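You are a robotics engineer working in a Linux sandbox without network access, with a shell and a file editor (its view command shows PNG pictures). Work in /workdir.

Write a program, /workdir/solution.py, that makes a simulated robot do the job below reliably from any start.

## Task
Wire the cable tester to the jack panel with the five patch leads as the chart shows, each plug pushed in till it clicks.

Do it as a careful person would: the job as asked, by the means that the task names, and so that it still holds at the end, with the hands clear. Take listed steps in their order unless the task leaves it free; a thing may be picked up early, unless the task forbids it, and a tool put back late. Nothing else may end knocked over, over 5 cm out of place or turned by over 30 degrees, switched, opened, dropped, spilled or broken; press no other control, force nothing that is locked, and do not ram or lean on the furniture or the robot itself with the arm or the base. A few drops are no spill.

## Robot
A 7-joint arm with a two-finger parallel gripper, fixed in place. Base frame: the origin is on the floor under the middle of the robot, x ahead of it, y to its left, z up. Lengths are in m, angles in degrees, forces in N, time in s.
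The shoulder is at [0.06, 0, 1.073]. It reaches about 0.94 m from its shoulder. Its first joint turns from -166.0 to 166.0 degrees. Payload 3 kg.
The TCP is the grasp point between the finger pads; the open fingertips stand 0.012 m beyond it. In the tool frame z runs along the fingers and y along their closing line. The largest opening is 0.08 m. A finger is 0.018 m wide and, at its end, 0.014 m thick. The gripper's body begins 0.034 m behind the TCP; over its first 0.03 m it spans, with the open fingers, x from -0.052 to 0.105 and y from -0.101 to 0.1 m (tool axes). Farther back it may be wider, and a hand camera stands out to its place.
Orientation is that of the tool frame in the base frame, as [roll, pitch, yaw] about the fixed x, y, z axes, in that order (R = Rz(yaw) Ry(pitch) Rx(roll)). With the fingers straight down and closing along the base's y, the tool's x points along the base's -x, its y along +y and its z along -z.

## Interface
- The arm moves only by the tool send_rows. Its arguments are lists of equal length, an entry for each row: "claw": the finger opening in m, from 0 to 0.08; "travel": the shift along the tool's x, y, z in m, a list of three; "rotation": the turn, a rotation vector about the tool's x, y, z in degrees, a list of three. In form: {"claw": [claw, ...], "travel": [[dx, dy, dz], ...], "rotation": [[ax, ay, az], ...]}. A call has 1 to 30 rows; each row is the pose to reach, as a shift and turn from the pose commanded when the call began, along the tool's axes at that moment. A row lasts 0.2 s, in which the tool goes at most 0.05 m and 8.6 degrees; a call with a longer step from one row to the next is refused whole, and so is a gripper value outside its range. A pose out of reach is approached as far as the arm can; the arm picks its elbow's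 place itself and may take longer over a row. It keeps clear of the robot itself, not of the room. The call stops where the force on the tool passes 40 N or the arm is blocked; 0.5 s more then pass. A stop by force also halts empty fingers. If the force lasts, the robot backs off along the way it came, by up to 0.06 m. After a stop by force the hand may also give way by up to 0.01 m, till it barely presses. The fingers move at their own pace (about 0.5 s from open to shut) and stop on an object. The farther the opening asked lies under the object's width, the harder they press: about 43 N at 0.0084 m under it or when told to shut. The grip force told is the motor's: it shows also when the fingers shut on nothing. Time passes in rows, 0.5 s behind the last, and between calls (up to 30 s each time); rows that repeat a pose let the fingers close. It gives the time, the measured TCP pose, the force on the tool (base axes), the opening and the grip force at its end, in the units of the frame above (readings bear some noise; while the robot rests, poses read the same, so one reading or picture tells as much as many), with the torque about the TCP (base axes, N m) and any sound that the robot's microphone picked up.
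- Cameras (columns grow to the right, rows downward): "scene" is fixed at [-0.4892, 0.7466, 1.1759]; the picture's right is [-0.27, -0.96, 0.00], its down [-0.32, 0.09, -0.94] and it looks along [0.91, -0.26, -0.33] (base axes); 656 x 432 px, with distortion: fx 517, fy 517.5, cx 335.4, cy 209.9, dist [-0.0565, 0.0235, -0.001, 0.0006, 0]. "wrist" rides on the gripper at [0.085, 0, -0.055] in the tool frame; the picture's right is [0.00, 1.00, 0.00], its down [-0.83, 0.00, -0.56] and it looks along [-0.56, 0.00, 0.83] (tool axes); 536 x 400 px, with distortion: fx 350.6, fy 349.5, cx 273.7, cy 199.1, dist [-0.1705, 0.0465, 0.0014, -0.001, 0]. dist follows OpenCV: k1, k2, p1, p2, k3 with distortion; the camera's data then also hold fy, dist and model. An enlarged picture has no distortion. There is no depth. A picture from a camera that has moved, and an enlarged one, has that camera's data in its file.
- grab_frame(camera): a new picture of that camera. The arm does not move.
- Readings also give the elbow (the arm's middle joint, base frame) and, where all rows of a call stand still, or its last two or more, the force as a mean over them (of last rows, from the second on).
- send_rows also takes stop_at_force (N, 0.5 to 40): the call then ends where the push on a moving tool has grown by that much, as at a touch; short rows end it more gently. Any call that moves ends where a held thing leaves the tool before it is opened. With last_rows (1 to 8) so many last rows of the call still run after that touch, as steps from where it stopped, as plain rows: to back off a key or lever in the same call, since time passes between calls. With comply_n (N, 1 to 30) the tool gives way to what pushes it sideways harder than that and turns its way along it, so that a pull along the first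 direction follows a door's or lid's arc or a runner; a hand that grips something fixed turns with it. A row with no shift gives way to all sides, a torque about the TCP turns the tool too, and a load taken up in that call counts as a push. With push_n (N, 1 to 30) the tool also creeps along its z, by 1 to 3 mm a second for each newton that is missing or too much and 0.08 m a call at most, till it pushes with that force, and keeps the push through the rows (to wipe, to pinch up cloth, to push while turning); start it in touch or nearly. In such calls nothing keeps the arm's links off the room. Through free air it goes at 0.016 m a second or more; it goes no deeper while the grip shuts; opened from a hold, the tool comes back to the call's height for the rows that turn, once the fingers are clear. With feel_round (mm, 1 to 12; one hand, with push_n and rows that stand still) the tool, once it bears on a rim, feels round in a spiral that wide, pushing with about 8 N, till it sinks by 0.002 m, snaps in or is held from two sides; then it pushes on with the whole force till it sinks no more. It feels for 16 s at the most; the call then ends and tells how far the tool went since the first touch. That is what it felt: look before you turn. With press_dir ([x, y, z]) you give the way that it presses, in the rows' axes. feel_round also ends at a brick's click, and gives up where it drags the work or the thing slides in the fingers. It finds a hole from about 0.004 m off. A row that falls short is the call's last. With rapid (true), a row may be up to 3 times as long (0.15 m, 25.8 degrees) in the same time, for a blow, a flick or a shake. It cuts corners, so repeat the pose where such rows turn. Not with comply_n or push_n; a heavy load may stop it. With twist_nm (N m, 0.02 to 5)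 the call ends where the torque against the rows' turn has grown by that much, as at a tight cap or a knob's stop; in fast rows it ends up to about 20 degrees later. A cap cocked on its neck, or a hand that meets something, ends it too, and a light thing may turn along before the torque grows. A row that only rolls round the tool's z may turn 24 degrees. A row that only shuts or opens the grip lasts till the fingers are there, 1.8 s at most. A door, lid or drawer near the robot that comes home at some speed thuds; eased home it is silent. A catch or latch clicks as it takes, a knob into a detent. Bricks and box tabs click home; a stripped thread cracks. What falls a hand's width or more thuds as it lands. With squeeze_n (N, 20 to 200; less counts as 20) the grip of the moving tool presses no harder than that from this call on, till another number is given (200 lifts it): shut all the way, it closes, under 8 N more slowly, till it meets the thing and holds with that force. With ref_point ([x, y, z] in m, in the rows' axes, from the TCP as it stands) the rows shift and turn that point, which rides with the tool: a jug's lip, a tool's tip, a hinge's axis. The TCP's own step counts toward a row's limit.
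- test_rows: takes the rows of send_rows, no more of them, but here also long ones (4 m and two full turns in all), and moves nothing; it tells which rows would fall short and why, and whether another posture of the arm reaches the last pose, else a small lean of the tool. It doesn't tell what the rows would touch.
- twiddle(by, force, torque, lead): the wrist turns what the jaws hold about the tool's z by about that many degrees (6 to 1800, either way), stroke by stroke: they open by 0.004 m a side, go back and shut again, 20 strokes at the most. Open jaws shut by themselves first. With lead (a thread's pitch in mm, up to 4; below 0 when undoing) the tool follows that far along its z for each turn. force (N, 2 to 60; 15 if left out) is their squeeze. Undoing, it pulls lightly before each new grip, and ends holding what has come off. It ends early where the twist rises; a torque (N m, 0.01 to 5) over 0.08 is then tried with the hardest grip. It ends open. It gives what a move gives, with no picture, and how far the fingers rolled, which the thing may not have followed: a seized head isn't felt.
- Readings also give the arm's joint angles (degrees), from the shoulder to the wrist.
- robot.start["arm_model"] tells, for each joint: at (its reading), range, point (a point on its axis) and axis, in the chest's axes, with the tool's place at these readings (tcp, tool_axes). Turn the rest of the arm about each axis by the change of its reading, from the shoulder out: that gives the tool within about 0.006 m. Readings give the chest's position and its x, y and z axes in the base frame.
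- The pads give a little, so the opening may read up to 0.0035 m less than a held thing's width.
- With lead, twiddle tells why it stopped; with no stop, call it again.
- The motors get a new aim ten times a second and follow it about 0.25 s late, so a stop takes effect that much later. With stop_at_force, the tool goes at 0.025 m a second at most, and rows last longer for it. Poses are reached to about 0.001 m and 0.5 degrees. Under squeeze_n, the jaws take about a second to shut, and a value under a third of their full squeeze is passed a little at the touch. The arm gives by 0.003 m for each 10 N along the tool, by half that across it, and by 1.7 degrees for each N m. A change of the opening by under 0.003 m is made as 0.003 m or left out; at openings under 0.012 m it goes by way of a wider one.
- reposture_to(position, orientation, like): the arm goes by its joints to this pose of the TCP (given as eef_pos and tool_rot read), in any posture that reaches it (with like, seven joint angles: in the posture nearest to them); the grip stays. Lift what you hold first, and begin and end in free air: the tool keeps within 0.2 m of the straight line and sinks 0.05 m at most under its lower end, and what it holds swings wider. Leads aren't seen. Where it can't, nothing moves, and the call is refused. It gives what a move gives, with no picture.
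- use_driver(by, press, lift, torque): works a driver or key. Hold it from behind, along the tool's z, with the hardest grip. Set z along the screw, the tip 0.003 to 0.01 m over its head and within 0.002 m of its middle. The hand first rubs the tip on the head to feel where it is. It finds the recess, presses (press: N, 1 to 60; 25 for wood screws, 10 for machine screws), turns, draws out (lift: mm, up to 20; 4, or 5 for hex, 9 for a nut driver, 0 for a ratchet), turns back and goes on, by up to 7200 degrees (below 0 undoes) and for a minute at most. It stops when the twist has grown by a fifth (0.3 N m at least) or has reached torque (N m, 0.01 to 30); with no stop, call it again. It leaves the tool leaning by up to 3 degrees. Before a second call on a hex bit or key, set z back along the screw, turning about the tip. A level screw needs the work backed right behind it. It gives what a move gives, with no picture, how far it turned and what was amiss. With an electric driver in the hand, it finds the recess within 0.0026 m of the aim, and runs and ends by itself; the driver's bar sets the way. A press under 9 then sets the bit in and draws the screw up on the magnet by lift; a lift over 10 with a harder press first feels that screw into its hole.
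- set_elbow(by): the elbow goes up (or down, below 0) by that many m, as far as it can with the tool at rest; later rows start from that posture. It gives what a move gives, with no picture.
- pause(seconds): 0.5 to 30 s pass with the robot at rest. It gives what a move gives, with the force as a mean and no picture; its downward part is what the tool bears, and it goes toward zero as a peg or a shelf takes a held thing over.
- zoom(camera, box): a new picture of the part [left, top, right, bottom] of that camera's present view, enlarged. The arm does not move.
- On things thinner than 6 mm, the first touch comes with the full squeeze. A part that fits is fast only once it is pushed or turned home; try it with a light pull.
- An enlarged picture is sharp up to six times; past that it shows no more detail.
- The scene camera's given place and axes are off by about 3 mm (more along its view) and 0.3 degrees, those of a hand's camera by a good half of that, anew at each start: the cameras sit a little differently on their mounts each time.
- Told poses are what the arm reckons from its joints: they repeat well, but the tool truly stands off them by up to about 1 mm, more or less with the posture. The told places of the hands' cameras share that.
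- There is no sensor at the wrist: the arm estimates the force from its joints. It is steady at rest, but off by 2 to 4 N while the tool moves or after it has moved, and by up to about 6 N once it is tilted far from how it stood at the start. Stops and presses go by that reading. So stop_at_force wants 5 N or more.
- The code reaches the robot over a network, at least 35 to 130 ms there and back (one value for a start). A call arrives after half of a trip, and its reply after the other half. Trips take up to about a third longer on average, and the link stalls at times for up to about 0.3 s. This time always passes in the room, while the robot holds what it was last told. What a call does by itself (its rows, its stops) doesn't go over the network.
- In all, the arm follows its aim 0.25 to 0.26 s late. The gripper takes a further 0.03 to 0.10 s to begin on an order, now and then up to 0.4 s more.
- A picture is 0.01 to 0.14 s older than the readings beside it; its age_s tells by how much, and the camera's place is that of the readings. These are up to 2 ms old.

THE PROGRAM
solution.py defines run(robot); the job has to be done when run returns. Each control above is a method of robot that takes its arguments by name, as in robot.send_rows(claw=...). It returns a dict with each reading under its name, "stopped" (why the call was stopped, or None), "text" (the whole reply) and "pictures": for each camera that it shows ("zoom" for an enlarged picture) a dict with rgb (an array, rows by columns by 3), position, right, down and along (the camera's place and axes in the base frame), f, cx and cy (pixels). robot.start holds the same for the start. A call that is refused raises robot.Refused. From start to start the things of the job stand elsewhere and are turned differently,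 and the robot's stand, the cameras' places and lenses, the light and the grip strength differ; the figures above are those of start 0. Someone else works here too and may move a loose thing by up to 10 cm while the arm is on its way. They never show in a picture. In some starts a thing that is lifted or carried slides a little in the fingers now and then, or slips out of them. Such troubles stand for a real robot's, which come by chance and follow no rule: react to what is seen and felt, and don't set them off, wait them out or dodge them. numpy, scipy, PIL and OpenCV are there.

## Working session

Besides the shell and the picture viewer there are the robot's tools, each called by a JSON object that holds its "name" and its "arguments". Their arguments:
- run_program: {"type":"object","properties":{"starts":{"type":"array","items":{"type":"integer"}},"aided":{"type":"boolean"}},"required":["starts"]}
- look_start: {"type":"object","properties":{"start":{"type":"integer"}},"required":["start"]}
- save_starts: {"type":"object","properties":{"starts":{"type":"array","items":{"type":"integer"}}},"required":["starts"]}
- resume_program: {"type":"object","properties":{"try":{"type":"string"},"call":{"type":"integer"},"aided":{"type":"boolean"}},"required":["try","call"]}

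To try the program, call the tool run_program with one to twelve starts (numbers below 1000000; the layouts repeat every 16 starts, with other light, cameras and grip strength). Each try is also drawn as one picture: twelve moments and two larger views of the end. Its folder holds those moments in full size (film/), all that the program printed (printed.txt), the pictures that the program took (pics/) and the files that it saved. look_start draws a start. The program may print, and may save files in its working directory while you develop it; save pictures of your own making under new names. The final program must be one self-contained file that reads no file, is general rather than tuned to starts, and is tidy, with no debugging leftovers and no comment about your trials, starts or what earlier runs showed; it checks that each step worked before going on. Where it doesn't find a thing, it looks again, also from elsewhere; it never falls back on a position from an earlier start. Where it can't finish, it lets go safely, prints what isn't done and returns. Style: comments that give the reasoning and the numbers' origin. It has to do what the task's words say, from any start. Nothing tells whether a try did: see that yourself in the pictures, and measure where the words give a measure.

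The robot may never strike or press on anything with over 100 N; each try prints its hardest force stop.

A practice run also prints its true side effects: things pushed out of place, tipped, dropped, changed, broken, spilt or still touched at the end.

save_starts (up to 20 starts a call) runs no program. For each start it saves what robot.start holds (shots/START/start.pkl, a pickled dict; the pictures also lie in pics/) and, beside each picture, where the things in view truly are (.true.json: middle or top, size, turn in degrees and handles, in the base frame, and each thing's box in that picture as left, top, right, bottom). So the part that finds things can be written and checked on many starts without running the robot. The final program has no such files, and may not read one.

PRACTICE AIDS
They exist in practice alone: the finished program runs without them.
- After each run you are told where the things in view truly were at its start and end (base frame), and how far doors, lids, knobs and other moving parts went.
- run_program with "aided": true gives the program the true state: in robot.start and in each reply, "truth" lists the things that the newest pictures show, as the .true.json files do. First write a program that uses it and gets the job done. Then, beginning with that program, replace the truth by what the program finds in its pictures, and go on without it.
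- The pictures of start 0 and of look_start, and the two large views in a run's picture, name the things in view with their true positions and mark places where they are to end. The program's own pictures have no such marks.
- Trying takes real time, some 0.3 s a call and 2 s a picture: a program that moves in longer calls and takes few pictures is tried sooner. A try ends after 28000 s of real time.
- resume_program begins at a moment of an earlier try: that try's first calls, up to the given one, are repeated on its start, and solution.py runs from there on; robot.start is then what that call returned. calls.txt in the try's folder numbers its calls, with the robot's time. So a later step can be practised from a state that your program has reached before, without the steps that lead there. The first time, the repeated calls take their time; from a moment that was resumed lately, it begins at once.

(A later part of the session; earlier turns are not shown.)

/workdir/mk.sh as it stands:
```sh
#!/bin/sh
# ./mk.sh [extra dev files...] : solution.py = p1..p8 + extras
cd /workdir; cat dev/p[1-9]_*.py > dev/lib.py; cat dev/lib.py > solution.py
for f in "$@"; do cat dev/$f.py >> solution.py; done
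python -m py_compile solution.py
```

```bash
cd /workdir && ./mk.sh dbg && cp solution.py old/sol_056.py && mkdir -p old/dev_ctx11 && cp dev/p[1-9]_*.py old/dev_ctx11/ && cat dev/p7_choose.py && cat dev/dbg.py
```

```text
# ------------------------------------------------- choosing the next move

# With this grip the hand leans back far enough to clear the box at the jack.
WIRING_GRIP = Grip(0, 25)
# The pads turn a plug straight as they close. At 30 degrees that moves it 3.5 mm
# forward (by the square of the angle), and at 60 it all but slides out.
WIRING_SKEWS = (0, 15, -15, 30, -30)
# A twisted cord holds its plug up on an edge; a hand that is rolled can still
# take it by its sides. Its body then clears the bench by 7 mm, and the lower
# finger keeps it 3 mm higher on the plug.
ROLLED_GRIP, ROLL = Grip(0, 25, 0.003), 20
# For shifting, an upright hand suits the arm best; near the base a leaning one runs the wrist into its limit.
SHIFT_GRIPS = [Grip(0, 0), Grip(180, 0), Grip(180, -25), WIRING_GRIP, Grip(180, 25), Grip(0, -25)]

# A lead is stiff and keeps the shape of a V. Pushed about on the bench, its
# free plug would slide over the edge, so it is lifted till it hangs and then
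# laid down along the boxes.
HANG_HEIGHT = 0.5    # of the held plug; the free one hangs 0.42 m lower
HANG_BEHIND = 0.085  # the free plug hangs so far behind the held one
LAY_TURN = 55.0      # the held plug points so far away from the landing place
LANDING_BACK = 0.075  # the free plug lands so far behind the held one's last place
BEFORE_JACK = -0.05  # that place; the landing is then between the boxes and the bench's edge
LEG = 0.24           # from a plug's middle to the bend of the V
SHIFT_LIFT = 0.06    # takes the fingers over the cords that are wired
LONGEST_SPAN = 0.29  # a free plug farther from the jack gets dragged to this


class Pinch:
    """How the fingers come down on a plug, or on its cord at a (point, heading)."""

    def __init__(self, plug, grip, skew, cord=None, roll=0):
        self.plug, self.grip, self.skew, self.on_cord = plug, grip, skew, cord is not None
        self.point, self.heading = cord or (plug.middle, plug.heading)
        heading, slant, lean = self.heading + skew, np.radians(abs(skew)), np.radians(abs(grip.lean))
        if self.on_cord:
            # A cord is thin, so the fingers' lowest corner goes right down to the bench.
            height = BENCH_Z + 0.013 * np.cos(lean) + 0.009 * np.sin(lean)
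            pose = grip.pose(self.point - PADS_AT[0] * level(heading), heading).at_height(height)
            thick = 0.004
        else:
            ahead = 0.0035 * min((skew / 30) ** 2, 1) * level(plug.heading)
            thick = 0.019 if roll else 2 * BODY[1]
            pose = grip.pose(self.point + ahead + (thick / 2 - BODY[1]) * UP, heading, roll=roll)
        self.pose = pose.unwound()
        # The thing's width across the 18 mm of the pads, and some 5 mm of air each side.
        self.claw = (thick + 0.008) / np.cos(slant) + 0.018 * np.tan(slant) + 0.003

    def shift_way(self, shift):
        """Up, across and down."""
        end = self.pose.shifted(shift)
        return self.pose.shifted(SHIFT_LIFT * UP), end.shifted(SHIFT_LIFT * UP), end


class Laying:
    """A way to lay a lead down. The held plug ends at `end` with `heading` (in the
    tester's axes), before a jack of `box` if one is given; the free one lands
    `chord` m to its left (side 1) or right (side -1)."""

    def __init__(self, end, heading, side, chord, box=None, turn=LAY_TURN):
        self.end, self.heading, self.side, self.chord, self.box = end, heading, side, chord, box
        self.turn = turn

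    def places(self, points):
        """The tester's (x, y) for points given in the axes of the held plug at its end."""
        return self.end + np.asarray(points) @ turned(self.heading)[:2, :2].T

    def way(self):
        """The held plug's (x, y, height, turn, pitch) in the tester's axes. Up high the
        hand is kept upright, where the arm has the most room to move."""
        turn, upright = -self.turn * self.side, -WIRING_GRIP.lean
        x, y = (-LANDING_BACK, self.side * self.chord) + HANG_BEHIND * level(turn)[:2]
        way = np.array([(x, y, HANG_HEIGHT, turn, upright),
                        (x, y, 0.42, turn, upright),
                        (-0.03, 0.45 * y, 0.28, turn, upright),
                        (-0.02, 0, 0.16, 0.6 * turn, -15),
                        (0, 0, 0.09, 0, 0)])
        way[:, :2] = self.places(way[:, :2])
        way[:, 3] += self.heading
        return way

    def landing(self):
        """Where the free plug may come to lie: within some 3 cm of its aim."""
        spans = np.arange(min(self.chord, LONGEST_SPAN) - 0.03, self.chord + 0.03, 0.01)
        return self.places(grid([-0.09, -0.06, -0.03], self.side * spans))

    def shape(self):
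        """Points along the V as it comes to lie."""
        bend = (-0.03 - np.sqrt(LEG ** 2 - self.chord ** 2 / 4), self.side * self.chord / 2)
        return self.places(np.vstack([along((0, 0), bend, 8),
                                      along((-0.06, self.side * self.chord), bend, 8)]))


class Bench:
    """What the latest pictures show, and which moves that allows."""

    def __init__(self, tester, panel, chart):
        self.tester, self.panel, self.chart = tester, panel, chart
        self.boxes = (tester, panel)
        self.box_blocks = tester.blocks() + panel.blocks()
        # The chart stands somewhere behind the boxes; the hand keeps out of there.
        self.chart_block = (tester.origin, tester.axes, (0.12, -0.42, -0.05), (0.5, 0.18, 0.24))
        self.seated = {}  # (colour, box) -> the side on which that plug's partner was laid
        self.failed = []  # the poses of pinches that came to nothing
        self.sights, self.plan, self.plugs = [], None, []

    def jack(self, colour, box):
        return box.jack(self.chart[colour][box is self.panel])

    def jack_y(self, colour, box):
        return self.tester.local(self.jack(colour, box))[1]

    def ends_in(self, colour):
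        return [box for box in self.boxes if (colour, box) in self.seated]

    def loose(self, colour):
        return [plug for plug in self.plugs if plug.colour == colour]

    def holding(self, x, y, height, turn, pitch=0.0):
        """The hand's pose that has the held plug at a place in the tester's axes."""
        return WIRING_GRIP.pose(self.tester.point(x, y, height - JACK_HEIGHT),
                                self.tester.heading + turn, pitch).unwound()

    # Reading the pictures.

    def sight(self, view, pose, claw):
        hulls = [origin + block(low - 0.002, high + 0.002, 0.05) @ axes.T
                 for origin, axes, low, high in self.box_blocks]
        return Sight(view, hulls + np.split(pose.position + finger_points(claw) @ pose.axes.T, 2))

    def may_hold_plug(self, place):
        x, y, _ = self.tester.local(place)
        behind_boxes = x > 0.1 and -0.42 < y < 0.16
        return self.plan.inside(place) > -0.012 and x < 0.28 and not behind_boxes

    def in_jack(self, plug, sight):
        """Whether a plug that seems to lie on the bench is really one up in a jack."""
        pixel = sight.view.project(plug.middle)
        there = sight.view.at_height(pixel, self.tester.origin[2])
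        return any(np.linalg.norm(self.seat(*end) - there) < 0.015 for end in self.seated)

    def seat(self, colour, box):
        """The middle of a plug that is home: its body touches the bezel."""
        return self.jack(colour, box) - BODY[0] * box.axes[:, 0]

    def shown_in(self, colour, box, sight, most_bare):
        """Whether a picture shows the plug's colour where its body should be.
        Other leads may cross it, so only the bare bench or box speak against it."""
        points = self.seat(colour, box) + grid(np.arange(-0.014, 0.009, 0.002), span(0.004, 0.002),
                                               [0.004]) @ box.axes.T
        shown = sight.labels_at(points, True)
        return alike(shown, colour).mean() > 0.35 and np.isin(shown, (UNSEEN, MAT, OTHER)).mean() < most_bare

    def take_in(self, sights):
        self.sights, self.plan = sights, Plan(self.tester, sights)
        found = distinct([plug for sight in sights for plug in sight.plugs(self.may_hold_plug)
                          if not self.in_jack(plug, sight)])
        due = {colour: 2 - len(self.ends_in(colour)) for colour in NAMES}
        # The count of the loose plugs settles what their brightness leaves open.
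        pale = [plug for plug in found if plug.colour >= WHITE][:due[WHITE] + due[GREY]]
        whites = np.clip(sum(p.colour == WHITE for p in pale), len(pale) - due[GREY], due[WHITE])
        for k, plug in enumerate(sorted(pale, key=lambda p: -p.shine)):
            plug.colour = WHITE if k < whites else GREY
        self.plugs = pale + [plug for colour in (RED, YELLOW, BLUE)
                             for plug in [p for p in found if p.colour == colour][:due[colour]]]

    def across_jacks(self, colour):
        """Whether a loose lead hangs across the jacks. Pale ones do not stand out from the bezels."""
        count = 0
        for box in self.boxes if colour < WHITE and not self.ends_in(colour) else ():
            points = box.origin + grid([0.0], span(box.offsets[0] + 0.012, 0.002),
                                       span(0.014, 0.002)) @ box.axes.T
            sight = min(self.sights, key=lambda s: np.linalg.norm(s.view.project(box.origin) - s.view.centre))
            # The face and the bezels mirror the leads, but dimmer than the mat.
            paint = sight.view.sample(sight.view.colour, sight.view.project(points))
            count += ((paint.max(1) > 0.8 * sight.mat_level) & (sight.labels_at(points, True) == colour)).sum()
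        return count > 15

    # Where the hand can go.

    def room(self, colour):
        return self.plan.room(colour, [plug.middle + 0.02 * plug.axes[:, 0] for plug in self.loose(colour)])

    def hand_fits(self, pose, claw, margin=0.0):
        # A plug in a jack counts by its core, as the hand may pass it closer than a box.
        plugs = [(self.jack(colour, box), box.axes, (-0.034, -0.003, -JACK_HEIGHT), (0, 0.003, -0.002))
                 for colour, box in self.seated]
        return (pose.reach_left > margin and
                room_for(pose, claw, self.box_blocks + [self.chart_block] + plugs) > 0.006 + margin)

    def fingers_fit(self, pinch):
        """Whether nothing but the pinched thing lies under and between the fingers."""
        pose = pinch.pose
        tip = (pose.position + 0.0125 * pose.axes[:, 2]) * (1, 1, 0) + BENCH_Z * UP
        points = tip + grid(span(0.012, 0.002), span(pinch.claw / 2 + 0.016, 0.002),
                            [0.0]) @ turned(pose.heading).T
        x, y, _ = ((points - pinch.point) @ turned(pinch.heading)).T
        # Seen from aside, a plug's top shows up to 7 mm beyond its foot.
        beside = np.abs(y) > (0.007 if pinch.on_cord else np.where(x > BOOT_END, 0.014, 0.009))
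        # Closer in, another lead is known by its colour. Pinched along, it would hang on a finger.
        shown = self.plan.at(self.plan.leads, points)
        foreign = (np.abs(y) > 0.005) & (x < 0.002) & ~alike(shown, pinch.plug.colour)
        return (shown[beside | foreign] > 0).sum() < 3

    def fits(self, pinch):
        return (not any(pinch.pose.near(pose, 0.012, 18) for pose in self.failed)
                and self.fingers_fit(pinch) and self.hand_fits(pinch.pose, pinch.claw))

    def wiring_pinch(self, plug):
        """The straightest pinch with which this plug can go into a jack, or None."""
        return next(filter(self.fits, (Pinch(plug, WIRING_GRIP, s) for s in WIRING_SKEWS)), None)

    def cord_of(self, plug):
        """(point, heading) along the first 12 cm of a plug's cord, as far as it can be followed."""
        point, heading = plug.middle + BOOT_END * level(plug.heading), plug.heading
        turns = span(40, 2.5)
        for _ in range(10):
            fan = np.array([point - 0.012 * level(heading + turn) for turn in turns])
            runs, count = ndimage.label(alike(self.plan.at(self.plan.leads, fan), plug.colour))
            if count == 0:
                return
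            # Where cords meet, this one is the one that goes on straightest.
            heading += min((turns[runs == k + 1].mean() for k in range(count)), key=abs)
            point = point - 0.012 * level(heading)
            yield point, heading

    def free_place(self, plug, room, gap=0.03):
        """Whether a plug could lie there and be taken for wiring."""
        length = plug.middle + np.outer(span(0.02, 0.01), level(plug.heading))
        return (self.plan.inside(plug.middle) > 0.03 and self.plan.at(room, length).min() >= gap
                and all(np.linalg.norm(plug.middle - self.jack(plug.colour, box)) < LONGEST_SPAN + 0.02
                        for box in self.ends_in(plug.colour))
                and any(self.hand_fits(p.pose, p.claw, 0.009)
                        for p in (Pinch(plug, WIRING_GRIP, s) for s in WIRING_SKEWS)))

    def good_shifts(self, plug):
        """Shifts to places where a plug could be taken for wiring, the shortest first."""
        shifts, gap = grid(span(0.16, 0.01), span(0.16, 0.02), [0.0]) @ self.tester.axes.T, 0.03
        if self.across_jacks(plug.colour):
            # A lead that leans on a box topples, plugs and all, unless it is drawn straight out.
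            shifts, gap = np.outer(np.arange(0.02, 0.12, 0.01), level(plug.heading)), 0.0
        room = self.room(plug.colour)
        others = [p.middle for p in self.plugs if np.linalg.norm(p.middle - plug.middle) > 0.012]
        return (s for s in sorted(shifts, key=np.linalg.norm) if np.linalg.norm(s) > 0.015
                and all(np.linalg.norm(plug.middle + s - other) > 0.05 for other in others)
                and self.free_place(plug.shifted(s), room, gap))

    def shifting(self, plug):
        """For a plug that lies badly: any pinch, and the shortest shift to a good place."""
        shifts = list(itertools.islice(self.good_shifts(plug), 6))
        # The straighter the pinch and the nearer to the plug, the surer the plug follows.
        ways = sorted(itertools.product(enumerate([None, *self.cord_of(plug)]), span(60, 15)),
                      key=lambda way: abs(way[1]) + 35 * np.sqrt(way[0][0]))
        pinches = (Pinch(plug, grip, skew, cord) for (_, cord), skew in ways for grip in SHIFT_GRIPS)
        for pinch in filter(self.fits, pinches):
            for shift in shifts:
                up, over, down = pinch.shift_way(shift)
                if self.hand_fits(up.toward(over, 0.5), pinch.claw) and self.hand_fits(down, pinch.claw):
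                    return pinch, shift
        return None, None

    def approach(self, plug):
        """(pinch, shift): no shift if the plug can be wired at once, no pinch if it cannot be had."""
        pinch = self.wiring_pinch(plug)
        return (pinch, None) if pinch else self.shifting(plug)

    # Which lead to begin, and how.

    def on_mat(self, places):
        """Points on the bench for places (x, y) in the tester's axes."""
        return self.tester.origin + places @ self.tester.axes[:, :2].T + (BODY[2] - JACK_HEIGHT) * UP

    def crowding(self, room, places):
        """From 0 where no other lead is within 4 cm of the places, to 1 right on them."""
        return np.clip(1 - self.plan.at(room, self.on_mat(places)) / 0.04, 0, 1).mean()

    def can_lay(self, laying):
        poses = [self.holding(*place) for place in laying.way()]
        return (poses[0].reach_left > 0.05 and all(pose.reach_left > 0 for pose in poses)
                and abs(poses[0].heading - poses[-1].heading) < 180
                and self.plan.inside(self.on_mat(laying.landing())).min() > 0.02)

    def layings(self, colour, side):
        """(cost, laying) for each way to lay a lead to a jack, its free plug on this side."""
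        room = self.room(colour)
        for box, chord in itertools.product(self.boxes, (0.22, 0.25, 0.28, 0.31, 0.34)):
            laying = Laying((BEFORE_JACK, self.jack_y(colour, box)), 0, side, chord, box)
            if self.can_lay(laying):
                # Laid away from the other box, the lead has to be turned over later.
                turned_over = (side > 0) != (box is self.panel)
                yield 12 * self.crowding(room, laying.landing()) + turned_over + 15 * abs(chord - 0.28), laying

    def parkings(self, colour, side):
        """(cost, laying) for the best ways to lay a lead beside the boxes, all of it on the mat."""
        room = self.room(colour)
        others = np.array([p.middle for p in self.plugs if p.colour != colour]).reshape(-1, 1, 3)
        ends = grid(np.arange(-0.12, 0.01, 0.03), np.arange(-0.66, 0.43, 0.03))
        # The boxes and all that lies behind them; a plug there could not be seen.
        taken = (self.tester.origin, self.tester.axes, (0.0, -0.39, -0.1), (0.5, 0.125, 0.1))
        for chord in (0.14, 0.18):
            choices = []
            for end, heading in itertools.product(ends, range(135, 226, 15)):
                laying = Laying(end, heading, side, chord)
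                shape = self.on_mat(laying.shape())
                # The held plug is put down exactly; the rest may stray by several centimetres.
                spare = min(self.plan.inside(shape[2:]).min(), gap_to(shape, *taken))
                if spare > 0.035:
                    covered = (np.linalg.norm(others - shape, axis=2).min(1) < 0.04).sum()
                    choices.append((covered + 4 * self.crowding(room, laying.landing())
                                    + 2 * self.crowding(room, laying.shape()) - 100 * min(spare, 0.08), laying))
            for cost, laying in sorted(choices, key=lambda choice: choice[0]):
                plug = Plug(colour, self.on_mat(laying.end), self.tester.heading + laying.heading)
                if self.can_lay(laying) and self.free_place(plug, room):
                    yield cost, laying
                    break

    def burial(self, colour):
        """How many other loose plugs this lead would cover once it is wired. Those
        up to 7 cm beside it count in part, as the hand needs room there too."""
        left, right = (self.jack_y(colour, box) for box in self.boxes)
        places = (self.tester.local(p.middle) for p in self.plugs if p.colour != colour)
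        return sum(np.clip(1 + min(y - right, left - y) / 0.07, 0, 1) for x, y, _ in places if x < 0)

    def openings(self):
        """(cost, plug, laying) for each way to begin a lead."""
        for plug in self.plugs:
            pinch, shift = self.approach(plug)
            if pinch is None:
                continue
            cost = abs(pinch.skew) / 60 if shift is None else 2 + 35 * np.linalg.norm(shift)
            cost += 5 * self.burial(plug.colour)
            cost += 4 * sum(np.linalg.norm(pose.position - plug.middle) < 0.025 for pose in self.failed)
            if self.across_jacks(plug.colour):
                # It would be in the others' way. Drawn by the plug that is nearer to
                # the panel, it stays leaning on the box and does not slip off its end.
                inner = min(self.loose(plug.colour), key=lambda p: np.linalg.norm(p.middle - self.panel.origin))
                cost -= 12 + 8 * (plug is inner)
            # The V lies down without a twist when the free plug keeps to its side.
            sides = [np.sign((other.middle - plug.middle) @ plug.axes[:, 1])
                     for other in self.loose(plug.colour) if other is not plug]
            for side in sides or (-1, 1):
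                for more, laying in self.layings(plug.colour, side):
                    yield cost + more + 2 * (not sides), plug, laying


# ================= practice add-on (not part of the final program)
import pickle, time
T0=time.process_time()
DBG=dict(n=0,truth=[],t0=time.time())
def _J(a): return str(np.round(a.reply['joint angles']).astype(int).tolist()).replace(' ','')
def _mm(B,p): return np.round(B.tester.local(np.array(p))*1000).astype(int).tolist()
def _keep(tag,job,v):
    DBG['n']+=1;arm=job.arm;B=job.bench
    pickle.dump(dict(rgb=v.rgb,position=v.origin,right=v.axes[0],down=v.axes[1],along=v.axes[2],f=v.focal[0],fy=v.focal[1],cx=v.centre[0],cy=v.centre[1],dist=v.dist,tcp=arm.pose.position,axes=arm.axes,width=arm.width,truth=DBG['truth'],
        T=B and (B.tester.origin,B.tester.heading),P=B and (B.panel.origin,B.panel.heading),seated=B and {(c,b.name):s for (c,b),s in B.seated.items()}),open(f"{DBG['n']:03d}_{tag}.pkl",'wb'))
def _look(self):
    r=self.robot.grab_frame(camera='wrist');DBG['truth']=r.get('truth',[])
    v=View(r['pictures']['wrist'],self.axes@self.camera_shift);_keep('L',DBG['job'],v);return v
Arm.look=_look
def _true(colour,near):
    ts=[t for t in DBG['truth'] if t['name']==NAMES[colour]+' patch plug']
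    return min(ts,key=lambda t:np.linalg.norm(t['centre']-near),default=None)
def _wrap(cls,name,before=None,after=None):
    f=getattr(cls,name)
    def g(self,*a,**k):
        if before: before(self,*a)
        r=f(self,*a,**k)
        if after: after(self,r,*a)
        return r
    setattr(cls,name,g)
def _log(*a):
    open('log.txt','a').write(f"[{DBG['job'].arm.reply['t']:.0f}s #{DBG['n']} c{DBG['calls']}] "+' '.join(str(x) for x in a)+'\n')
DBG['calls']=0
class _Spy:
    def __init__(s,r): s.r=r
    def __getattr__(s,n):
        v=getattr(s.r,n)
        if n in ('start','Refused'): return v
        def g(**k):
            DBG['calls']+=1
            try: r=v(**k)
            except s.r.Refused as e: _log('REFUSED',n,e);raise
            if 'joint angles' in r: open('joints.txt','a').write(f"{DBG['calls']} {n} {np.round(r['joint angles']).astype(int).tolist()} {r['eef_pos']} {r['wrist_force']}\n")
            if n=='pause' and 'truth' in s.r.start: DBG['calls']+=1;s.r.grab_frame(camera='scene')
            if n=='reposture_to': DBG['rep']=DBG.get('rep',0)+1
            if r.get('stopped') and n!='test_rows':
                key=__import__('re').sub(r'[0-9.]+','#',r['stopped'])
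                DBG.setdefault('why',collections.Counter())[key[:90]]+=1
                if not ('stop_at_force' in k or 'push_n' in k) or 'passed' in key or 'block' in key or DBG['why'][key[:90]]==1: _log('STOPPED',n,[x for x in k if x not in ('claw','travel','rotation')],r['stopped'][:130],r['wrist_force'],r['eef_pos'])
            if 'heard' in r['text'] and 'snap' not in r['text']: _log('HEARD',[l for l in r['text'].split('\n') if 'heard' in l])
            return r
        return g
_init=Job.__init__
def _i(self,robot): DBG['job']=self;_init(self,_Spy(robot))
Job.__init__=_i
def _sv(j,r):
    B=j.bench;_log('survey',len(B.sights),'seated',''.join(NAMES[c][0]+b.name[0].upper()+' ' for c,b in B.seated),'|',' '.join(f"{NAMES[p.colour][0]}{_mm(B,p.middle)[:2]}h{wrap(p.heading-B.tester.heading):.0f}" for p in sorted(B.plugs,key=lambda p:p.colour)).replace(', ',','))
_wrap(Job,'survey',after=_sv)
def _lc(j,r,plug,h):
    if r is None: return _log(' close',NAMES[plug.colour],'NONE')
    t=_true(plug.colour,plug.middle)
    _log(' close',NAMES[plug.colour],'sc',round(r.score,2),'moved',np.round((r.middle-plug.middle)@plug.axes*1000,1)[:2],*(['err',np.round((r.middle-t['centre'])@r.axes*1000+(1,0,0),1),round(wrap(r.heading-t['yaw']-90)),'size',t['size'],'tilt',t['tilt'],t['foot_top_z']] if t else []))
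_wrap(Job,'look_closely',after=_lc)
_wrap(Job,'take',before=lambda j,p:_log(' take',NAMES[p.plug.colour],p.grip.facing,p.grip.lean,'skew',p.skew,'cord'*p.on_cord,'twist',round(p.pose.twist),*(['roll',p.pose.roll] if p.pose.roll else [])),after=lambda j,r,p:_log('  w',j.arm.width,'F',j.arm.reply['grasp_force'],'dz',round((j.arm.pose.position[2]-p.pose.position[2])*1000,1),_J(j.arm)))
_wrap(Job,'lay',before=lambda j,l:_log(' lay',l.box.name if l.box else 'K',l.side,l.chord,*([] if l.box else [np.round(l.end*1000),l.heading])))
_wrap(Job,'set_down',before=lambda j,p:_log(' set down',_mm(j.bench,p.position)))
_wrap(Job,'unhook',before=lambda j:_log(' UNHOOK'))
_wrap(Job,'unplug',before=lambda j,c,b:_log(' UNPLUG',NAMES[c],b.name))
def _pre(arm,d,f,s):
    if DBG["job"].held is None: DBG["p0"]=arm.pose.position;return
    j=DBG['job']
    if 'truth' in j.robot.start:
        arm.look();want=arm.pose.position-(turned(heading_of(d),arm.pose.tilt-25)@WIRING_GRIP.place)
        t=_true(j.held.plug.colour,want)
        if t: _log('  in hand',np.round((t['centre']-want)@turned(heading_of(d))*1000-(1,0,0),1),'tilt',t['tilt'],'yaw',round(wrap(t['yaw']+90-heading_of(d))),'w',arm.width)
    DBG['p0']=arm.pose.position
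def _post(arm,r,d,f,s):
    _log('  push',f,s,r,np.round((arm.pose.position-DBG['p0'])@turned(heading_of(d))*1000,1),_J(arm),'' if r else str(arm.reply['stopped'])[18:70])
_wrap(Arm,'push',_pre,_post)
def _mv(arm,r,*way):
    if not r and not arm.reply['stopped']: _log('  short',np.round((way[-1].position-arm.pose.position)*1000),round(way[-1].heading-arm.pose.heading),_J(arm))
_wrap(Arm,'move',after=_mv)
_print=print
def print(*a): _log('PRINT',*a);_print(*a)
_run=run
def run(robot):
    try: _run(robot)
    finally: _log('end; real',round(time.time()-DBG['t0']),'cpu',round(time.process_time()-T0),'repostures',DBG.get('rep'),dict(DBG.get('why',{})))
```

{"name": "run_program", "arguments": {"starts": [92,93,94,95,108,109,110,111]}}

```text
start 92: the program ran to its end; ended at 2531 s after 881 calls; force stops 1, the hardest at 41 N; side effects: none; picture: runs/056_start92/film.png
truly, at the start (base frame, m): red patch lead middle [0.264, 0.462, 0.743]; red patch plug middle [0.171, 0.367, 0.746], turned 124.0 degrees; red patch plug middle [0.14, 0.413, 0.746], turned 123.0 degrees; yellow patch lead middle [0.37, 0.394, 0.811]; yellow patch plug middle [0.341, 0.312, 0.747], turned 133.0 degrees; yellow patch plug middle [0.303, 0.353, 0.748], turned 133.0 degrees; white patch lead middle [0.396, 0.23, 0.743]; white patch plug middle [0.512, 0.156, 0.746], turned -154.0 degrees; white patch plug middle [0.462, 0.131, 0.746], turned -154.0 degrees; blue patch lead middle [0.724, 0.062, 0.743]; blue patch plug middle [0.657, -0.051, 0.746], turned 141.0 degrees; blue patch plug middle [0.614, -0.016, 0.746], turned 141.0 degrees; grey patch lead middle [0.848, -0.069, 0.743]; grey patch plug middle [0.748, -0.158, 0.746], turned 120.0 degrees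; grey patch plug middle [0.721, -0.109, 0.746], turned 120.0 degrees; wiring chart middle [0.729, 0.515, 0.873], turned -48.0 degrees
truly, at the end (base frame, m): red patch lead middle [0.442, 0.175, 0.772]; red patch plug middle [0.618, 0.114, 0.785], turned -46.0 degrees; red patch plug middle [0.382, 0.35, 0.785], turned -44.0 degrees; yellow patch lead middle [0.394, 0.216, 0.757]; yellow patch plug middle [0.356, 0.376, 0.785], turned -44.0 degrees; yellow patch plug middle [0.541, 0.19, 0.785], turned -45.0 degrees; white patch lead middle [0.392, 0.227, 0.743]; white patch plug middle [0.529, 0.209, 0.746], turned -134.0 degrees; white patch plug middle [0.468, 0.123, 0.747], turned -153.0 degrees; blue patch lead middle [0.466, 0.123, 0.762]; blue patch plug middle [0.433, 0.299, 0.785], turned -44.0 degrees; blue patch plug middle [0.643, 0.089, 0.785], turned -46.0 degrees; grey patch lead middle [0.429, 0.144, 0.764]; grey patch plug middle [0.567, 0.165, 0.785], turned -45.0 degrees; grey patch plug middle [0.458, 0.274, 0.785], turned -45.0 degrees
Trying again, as the fingers did not get down beside the yellow plug.
Trying again, as the hand has caught on something.
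Trying again, as the yellow plug has turned in the fingers.
Trying again, as the yellow plug lies on its side.
Trying again, as the yellow plug lies on its side.
Trying again, as the yellow plug lies on its side.
Trying again, as the white plug cannot be gripped where it lies.
Trying again, as no lead is in sight that could be taken.
Trying again, as no lead is in sight that could be taken.
Giving up, as no lead is in sight that could be taken.
Not done: the white lead is not in the tester.
Not done: the white lead is not in the panel.

start 93: the program ran to its end; ended at 1314 s after 533 calls; force stops 0; side effects: none; picture: runs/056_start93/film.png
truly, at the start (base frame, m): red patch lead middle [0.224, 0.561, 0.743]; red patch plug middle [0.148, 0.453, 0.746], turned 136.0 degrees; red patch plug middle [0.115, 0.485, 0.746], turned 133.0 degrees; yellow patch lead middle [0.316, 0.565, 0.744]; yellow patch plug middle [0.274, 0.435, 0.746], turned 156.0 degrees; yellow patch plug middle [0.264, 0.456, 0.746], turned 169.0 degrees; white patch lead middle [0.327, 0.233, 0.743]; white patch plug middle [0.435, 0.154, 0.746], turned -138.0 degrees; white patch plug middle [0.394, 0.117, 0.746], turned -138.0 degrees; blue patch lead middle [0.634, 0.073, 0.744]; blue patch plug middle [0.582, 0.034, 0.746], turned 175.0 degrees; blue patch plug middle [0.526, 0.038, 0.746], turned 175.0 degrees; grey patch lead middle [0.88, 0.114, 0.743]; grey patch plug middle [0.889, -0.019, 0.746], turned 172.0 degrees; grey patch plug middle [0.834, -0.011, 0.746], turned 172.0 degrees
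truly, at the end (base frame, m): red patch lead middle [0.442, 0.175, 0.769]; red patch plug middle [0.617, 0.114, 0.785], turned -46.0 degrees; red patch plug middle [0.382, 0.35, 0.785], turned -44.0 degrees; yellow patch lead middle [0.373, 0.202, 0.767]; yellow patch plug middle [0.356, 0.376, 0.785], turned -45.0 degrees; yellow patch plug middle [0.541, 0.191, 0.785], turned -46.0 degrees; white patch lead middle [0.375, 0.185, 0.756]; white patch plug middle [0.407, 0.325, 0.785], turned -45.0 degrees; white patch plug middle [0.516, 0.216, 0.785], turned -46.0 degrees; blue patch lead middle [0.467, 0.134, 0.765]; blue patch plug middle [0.433, 0.299, 0.785], turned -44.0 degrees; blue patch plug middle [0.643, 0.089, 0.785], turned -46.0 degrees; grey patch lead middle [0.424, 0.133, 0.761]; grey patch plug middle [0.458, 0.274, 0.785], turned -45.0 degrees; grey patch plug middle [0.566, 0.165, 0.785], turned -45.0 degrees
Trying again, as the white plug did not click into the tester.
Trying again, as the yellow plug did not click into the tester.
All five leads are wired as the chart shows.

start 94: the program ran to its end; ended at 745 s after 340 calls; force stops 0; side effects: none; picture: runs/056_start94/film.png
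truly, at the start (base frame, m): red patch lead middle [0.601, 0.381, 0.743]; red patch plug middle [0.51, 0.283, 0.746], turned 125.0 degrees; red patch plug middle [0.478, 0.329, 0.746], turned 125.0 degrees; yellow patch lead middle [0.58, 0.196, 0.743]; yellow patch plug middle [0.459, 0.142, 0.746], turned 102.0 degrees; yellow patch plug middle [0.447, 0.197, 0.746], turned 102.0 degrees; white patch lead middle [0.473, -0.169, 0.743]; white patch plug middle [0.495, -0.301, 0.746], turned 178.0 degrees; white patch plug middle [0.439, -0.299, 0.746], turned 178.0 degrees; blue patch lead middle [0.629, -0.37, 0.743]; blue patch plug middle [0.534, -0.455, 0.746], turned 128.0 degrees; blue patch plug middle [0.499, -0.411, 0.746], turned 128.0 degrees; grey patch lead middle [0.53, -0.558, 0.743]; grey patch plug middle [0.403, -0.516, 0.746], turned 60.0 degrees; grey patch plug middle [0.431, -0.468, 0.746], turned 60.0 degrees
truly, at the end (base frame, m): red patch lead middle [0.433, -0.14, 0.769]; red patch plug middle [0.517, -0.306, 0.785], turned -91.0 degrees; red patch plug middle [0.517, 0.028, 0.785], turned -89.0 degrees; yellow patch lead middle [0.41, -0.067, 0.758]; yellow patch plug middle [0.517, 0.064, 0.785], turned -89.0 degrees; yellow patch plug middle [0.517, -0.198, 0.785], turned -90.0 degrees; white patch lead middle [0.395, -0.085, 0.758]; white patch plug middle [0.517, -0.008, 0.785], turned -90.0 degrees; white patch plug middle [0.517, -0.162, 0.785], turned -91.0 degrees; blue patch lead middle [0.416, -0.187, 0.768]; blue patch plug middle [0.517, -0.044, 0.785], turned -90.0 degrees; blue patch plug middle [0.517, -0.342, 0.785], turned -90.0 degrees; grey patch lead middle [0.411, -0.152, 0.761]; grey patch plug middle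 [0.517, -0.234, 0.785], turned -91.0 degrees; grey patch plug middle [0.517, -0.08, 0.785], turned -90.0 degrees
All five leads are wired as the chart shows.

start 95: the program ran to its end; ended at 1124 s after 526 calls; force stops 0; side effects: none; picture: runs/056_start95/film.png
truly, at the start (base frame, m): red patch lead middle [0.254, 0.492, 0.743]; red patch plug middle [0.189, 0.37, 0.746], turned 119.0 degrees; red patch plug middle [0.162, 0.419, 0.746], turned 119.0 degrees; yellow patch lead middle [0.42, 0.514, 0.743]; yellow patch plug middle [0.308, 0.436, 0.746], turned 104.0 degrees; yellow patch plug middle [0.295, 0.49, 0.746], turned 104.0 degrees; white patch lead middle [0.457, 0.243, 0.743]; white patch plug middle [0.548, 0.14, 0.746], turned -165.0 degrees; white patch plug middle [0.494, 0.126, 0.746], turned -165.0 degrees; blue patch lead middle [0.697, 0.07, 0.745]; blue patch plug middle [0.625, 0.047, 0.746], turned 156.0 degrees; blue patch plug middle [0.573, 0.07, 0.746], turned 156.0 degrees; grey patch lead middle [0.763, -0.013, 0.743]; grey patch plug middle [0.67, -0.108, 0.746], turned 124.0 degrees; grey patch plug middle [0.639, -0.062, 0.746], turned 124.0 degrees
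truly, at the end (base frame, m): red patch lead middle [0.437, 0.175, 0.769]; red patch plug middle [0.618, 0.114, 0.785], turned -45.0 degrees; red patch plug middle [0.382, 0.35, 0.785], turned -44.0 degrees; yellow patch lead middle [0.381, 0.198, 0.766]; yellow patch plug middle [0.356, 0.376, 0.785], turned -45.0 degrees; yellow patch plug middle [0.541, 0.19, 0.785], turned -45.0 degrees; white patch lead middle [0.408, 0.168, 0.76]; white patch plug middle [0.407, 0.325, 0.785], turned -45.0 degrees; white patch plug middle [0.516, 0.216, 0.785], turned -46.0 degrees; blue patch lead middle [0.464, 0.143, 0.764]; blue patch plug middle [0.433, 0.299, 0.785], turned -44.0 degrees; blue patch plug middle [0.643, 0.089, 0.785], turned -46.0 degrees; grey patch lead middle [0.43, 0.132, 0.756]; grey patch plug middle [0.458, 0.274, 0.785], turned -45.0 degrees; grey patch plug middle [0.567, 0.165, 0.785], turned -45.0 degrees
Trying again, as the fingers did not get down beside the blue plug.
Trying again, as the fingers did not get down beside the blue plug.
Trying again, as the fingers did not get down beside the blue plug.
Trying again, as the fingers did not get down beside the blue plug.
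All five leads are wired as the chart shows.

start 108: the program ran to its end; ended at 2222 s after 1041 calls; force stops 2, the hardest at 48 N; side effects: none; picture: runs/056_start108/film.png
truly, at the start (base frame, m): red patch lead middle [0.264, 0.462, 0.743]; red patch plug middle [0.171, 0.367, 0.746], turned 124.0 degrees; red patch plug middle [0.14, 0.413, 0.746], turned 123.0 degrees; yellow patch lead middle [0.37, 0.395, 0.811]; yellow patch plug middle [0.341, 0.312, 0.747], turned 133.0 degrees; yellow patch plug middle [0.303, 0.353, 0.748], turned 133.0 degrees; white patch lead middle [0.396, 0.23, 0.743]; white patch plug middle [0.512, 0.156, 0.746], turned -154.0 degrees; white patch plug middle [0.462, 0.131, 0.746], turned -154.0 degrees; blue patch lead middle [0.724, 0.062, 0.743]; blue patch plug middle [0.657, -0.051, 0.746], turned 141.0 degrees; blue patch plug middle [0.614, -0.015, 0.746], turned 141.0 degrees; grey patch lead middle [0.848, -0.069, 0.743]; grey patch plug middle [0.748, -0.158, 0.746], turned 120.0 degrees; grey patch plug middle [0.721, -0.109, 0.746], turned 120.0 degrees
truly, at the end (base frame, m): red patch lead middle [0.44, 0.172, 0.776]; red patch plug middle [0.617, 0.114, 0.785], turned -46.0 degrees; red patch plug middle [0.382, 0.35, 0.785], turned -44.0 degrees; yellow patch lead middle [0.397, 0.227, 0.763]; yellow patch plug middle [0.54, 0.19, 0.785], turned -48.0 degrees; yellow patch plug middle [0.356, 0.375, 0.785], turned -44.0 degrees; white patch lead middle [0.379, 0.201, 0.761]; white patch plug middle [0.516, 0.216, 0.785], turned -46.0 degrees; white patch plug middle [0.407, 0.325, 0.785], turned -44.0 degrees; blue patch lead middle [0.465, 0.123, 0.763]; blue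 patch plug middle [0.433, 0.299, 0.785], turned -44.0 degrees; blue patch plug middle [0.643, 0.089, 0.785], turned -46.0 degrees; grey patch lead middle [0.436, 0.141, 0.761]; grey patch plug middle [0.566, 0.165, 0.785], turned -46.0 degrees; grey patch plug middle [0.458, 0.274, 0.785], turned -45.0 degrees
Trying again, as the fingers missed the yellow plug.
Trying again, as the fingers missed the yellow plug.
Trying again, as the fingers missed the yellow plug.
Trying again, as the yellow plug has turned in the fingers.
Trying again, as the fingers did not get down beside the yellow plug.
Trying again, as the fingers missed the yellow plug.
Trying again, as the yellow plug lies on its side.
Trying again, as the yellow plug lies on its side.
Trying again, as the yellow plug lies on its side.
All five leads are wired as the chart shows.

start 109: the program ran to its end; ended at 860 s after 397 calls; force stops 0; side effects: none; picture: runs/056_start109/film.png
truly, at the start (base frame, m): red patch lead middle [0.224, 0.561, 0.743]; red patch plug middle [0.148, 0.453, 0.746], turned 136.0 degrees; red patch plug middle [0.115, 0.485, 0.746], turned 133.0 degrees; yellow patch lead middle [0.316, 0.565, 0.744]; yellow patch plug middle [0.274, 0.435, 0.746], turned 156.0 degrees; yellow patch plug middle [0.264, 0.456, 0.746], turned 169.0 degrees; white patch lead middle [0.327, 0.233, 0.743]; white patch plug middle [0.435, 0.154, 0.746], turned -138.0 degrees; white patch plug middle [0.394, 0.117, 0.746], turned -138.0 degrees; blue patch lead middle [0.634, 0.073, 0.744]; blue patch plug middle [0.582, 0.034, 0.746], turned 175.0 degrees; blue patch plug middle [0.526, 0.038, 0.746], turned 175.0 degrees; grey patch lead middle [0.88, 0.114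, 0.743]; grey patch plug middle [0.889, -0.019, 0.746], turned 172.0 degrees; grey patch plug middle [0.834, -0.011, 0.746], turned 172.0 degrees
truly, at the end (base frame, m): red patch lead middle [0.442, 0.175, 0.769]; red patch plug middle [0.617, 0.114, 0.785], turned -46.0 degrees; red patch plug middle [0.382, 0.35, 0.785], turned -44.0 degrees; yellow patch lead middle [0.374, 0.203, 0.763]; yellow patch plug middle [0.356, 0.376, 0.785], turned -45.0 degrees; yellow patch plug middle [0.541, 0.191, 0.785], turned -45.0 degrees; white patch lead middle [0.375, 0.185, 0.756]; white patch plug middle [0.407, 0.325, 0.785], turned -45.0 degrees; white patch plug middle [0.516, 0.216, 0.785], turned -46.0 degrees; blue patch lead middle [0.467, 0.134, 0.766]; blue patch plug middle [0.433, 0.299, 0.785], turned -44.0 degrees; blue patch plug middle [0.643, 0.089, 0.785], turned -45.0 degrees; grey patch lead middle [0.429, 0.143, 0.769]; grey patch plug middle [0.567, 0.165, 0.785], turned -45.0 degrees; grey patch plug middle [0.458, 0.274, 0.785], turned -45.0 degrees
All five leads are wired as the chart shows.

start 110: the program ran to its end; ended at 756 s after 341 calls; force stops 0; side effects: none; picture: runs/056_start110/film.png
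truly, at the start (base frame, m): red patch lead middle [0.601, 0.381, 0.743]; red patch plug middle [0.51, 0.283, 0.746], turned 125.0 degrees; red patch plug middle [0.478, 0.329, 0.746], turned 125.0 degrees; yellow patch lead middle [0.58, 0.196, 0.743]; yellow patch plug middle [0.459, 0.142, 0.746], turned 102.0 degrees; yellow patch plug middle [0.447, 0.197, 0.746], turned 102.0 degrees; white patch lead middle [0.473, -0.169, 0.743]; white patch plug middle [0.495, -0.301, 0.746], turned 178.0 degrees; white patch plug middle [0.439, -0.299, 0.746], turned 178.0 degrees; blue patch lead middle [0.629, -0.37, 0.743]; blue patch plug middle [0.534, -0.455, 0.746], turned 128.0 degrees; blue patch plug middle [0.499, -0.411, 0.746], turned 128.0 degrees; grey patch lead middle [0.53, -0.558, 0.743]; grey patch plug middle [0.403, -0.516, 0.746], turned 60.0 degrees; grey patch plug middle [0.431, -0.468, 0.746], turned 60.0 degrees
truly, at the end (base frame, m): red patch lead middle [0.434, -0.138, 0.77]; red patch plug middle [0.517, -0.306, 0.785], turned -91.0 degrees; red patch plug middle [0.517, 0.028, 0.785], turned -89.0 degrees; yellow patch lead middle [0.409, -0.067, 0.759]; yellow patch plug middle [0.517, 0.064, 0.785], turned -89.0 degrees; yellow patch plug middle [0.517, -0.198, 0.785], turned -91.0 degrees; white patch lead middle [0.395, -0.089, 0.759]; white patch plug middle [0.517, -0.008, 0.785], turned -90.0 degrees; white patch plug middle [0.517, -0.162, 0.785], turned -90.0 degrees; blue patch lead middle [0.416, -0.188, 0.766]; blue patch plug middle [0.517, -0.044, 0.785], turned -90.0 degrees; blue patch plug middle [0.517, -0.342, 0.785], turned -90.0 degrees; grey patch lead middle [0.409, -0.158, 0.76]; grey patch plug middle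 [0.517, -0.234, 0.785], turned -90.0 degrees; grey patch plug middle [0.517, -0.08, 0.785], turned -88.0 degrees
All five leads are wired as the chart shows.

start 111: the program ran to its end; ended at 1825 s after 737 calls; force stops 0; side effects: none; picture: runs/056_start111/film.png
truly, at the start (base frame, m): red patch lead middle [0.254, 0.492, 0.743]; red patch plug middle [0.189, 0.37, 0.746], turned 119.0 degrees; red patch plug middle [0.162, 0.419, 0.746], turned 119.0 degrees; yellow patch lead middle [0.42, 0.514, 0.743]; yellow patch plug middle [0.308, 0.436, 0.746], turned 104.0 degrees; yellow patch plug middle [0.295, 0.49, 0.746], turned 104.0 degrees; white patch lead middle [0.457, 0.243, 0.743]; white patch plug middle [0.548, 0.14, 0.746], turned -165.0 degrees; white patch plug middle [0.494, 0.125, 0.746], turned -165.0 degrees; blue patch lead middle [0.697, 0.07, 0.745]; blue patch plug middle [0.625, 0.047, 0.746], turned 156.0 degrees; blue patch plug middle [0.573, 0.07, 0.746], turned 156.0 degrees; grey patch lead middle [0.763, -0.013, 0.743]; grey patch plug middle [0.67, -0.108, 0.746], turned 124.0 degrees; grey patch plug middle [0.639, -0.062, 0.746], turned 124.0 degrees
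truly, at the end (base frame, m): red patch lead middle [0.446, 0.177, 0.766]; red patch plug middle [0.617, 0.114, 0.785], turned -46.0 degrees; red patch plug middle [0.382, 0.35, 0.785], turned -44.0 degrees; yellow patch lead middle [0.381, 0.198, 0.765]; yellow patch plug middle [0.356, 0.376, 0.785], turned -45.0 degrees; yellow patch plug middle [0.541, 0.19, 0.785], turned -45.0 degrees; white patch lead middle [0.393, 0.173, 0.756]; white patch plug middle [0.407, 0.324, 0.785], turned -44.0 degrees; white patch plug middle [0.515, 0.216, 0.785], turned -46.0 degrees; blue patch lead middle [0.464, 0.144, 0.76]; blue patch plug middle [0.433, 0.299, 0.785], turned -44.0 degrees; blue patch plug middle [0.643, 0.089, 0.785], turned -46.0 degrees; grey patch lead middle [0.495, 0.156, 0.773]; grey patch plug middle [0.567, 0.165, 0.785], turned 135.0 degrees; grey patch plug middle [0.458, 0.274, 0.785], turned -45.0 degrees
Trying again, as the arm was stopped: stopped in row 1: the arm was blocked (arm near the robot's body); the commanded pose is now the measured one.
Trying again, as the fingers did not get down beside the grey plug.
Trying again, as the grey plug lay on its side.
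Trying again, as the fingers did not get down beside the blue plug.
Trying again, as the fingers did not get down beside the blue plug.
All five leads are wired as the chart shows.
```

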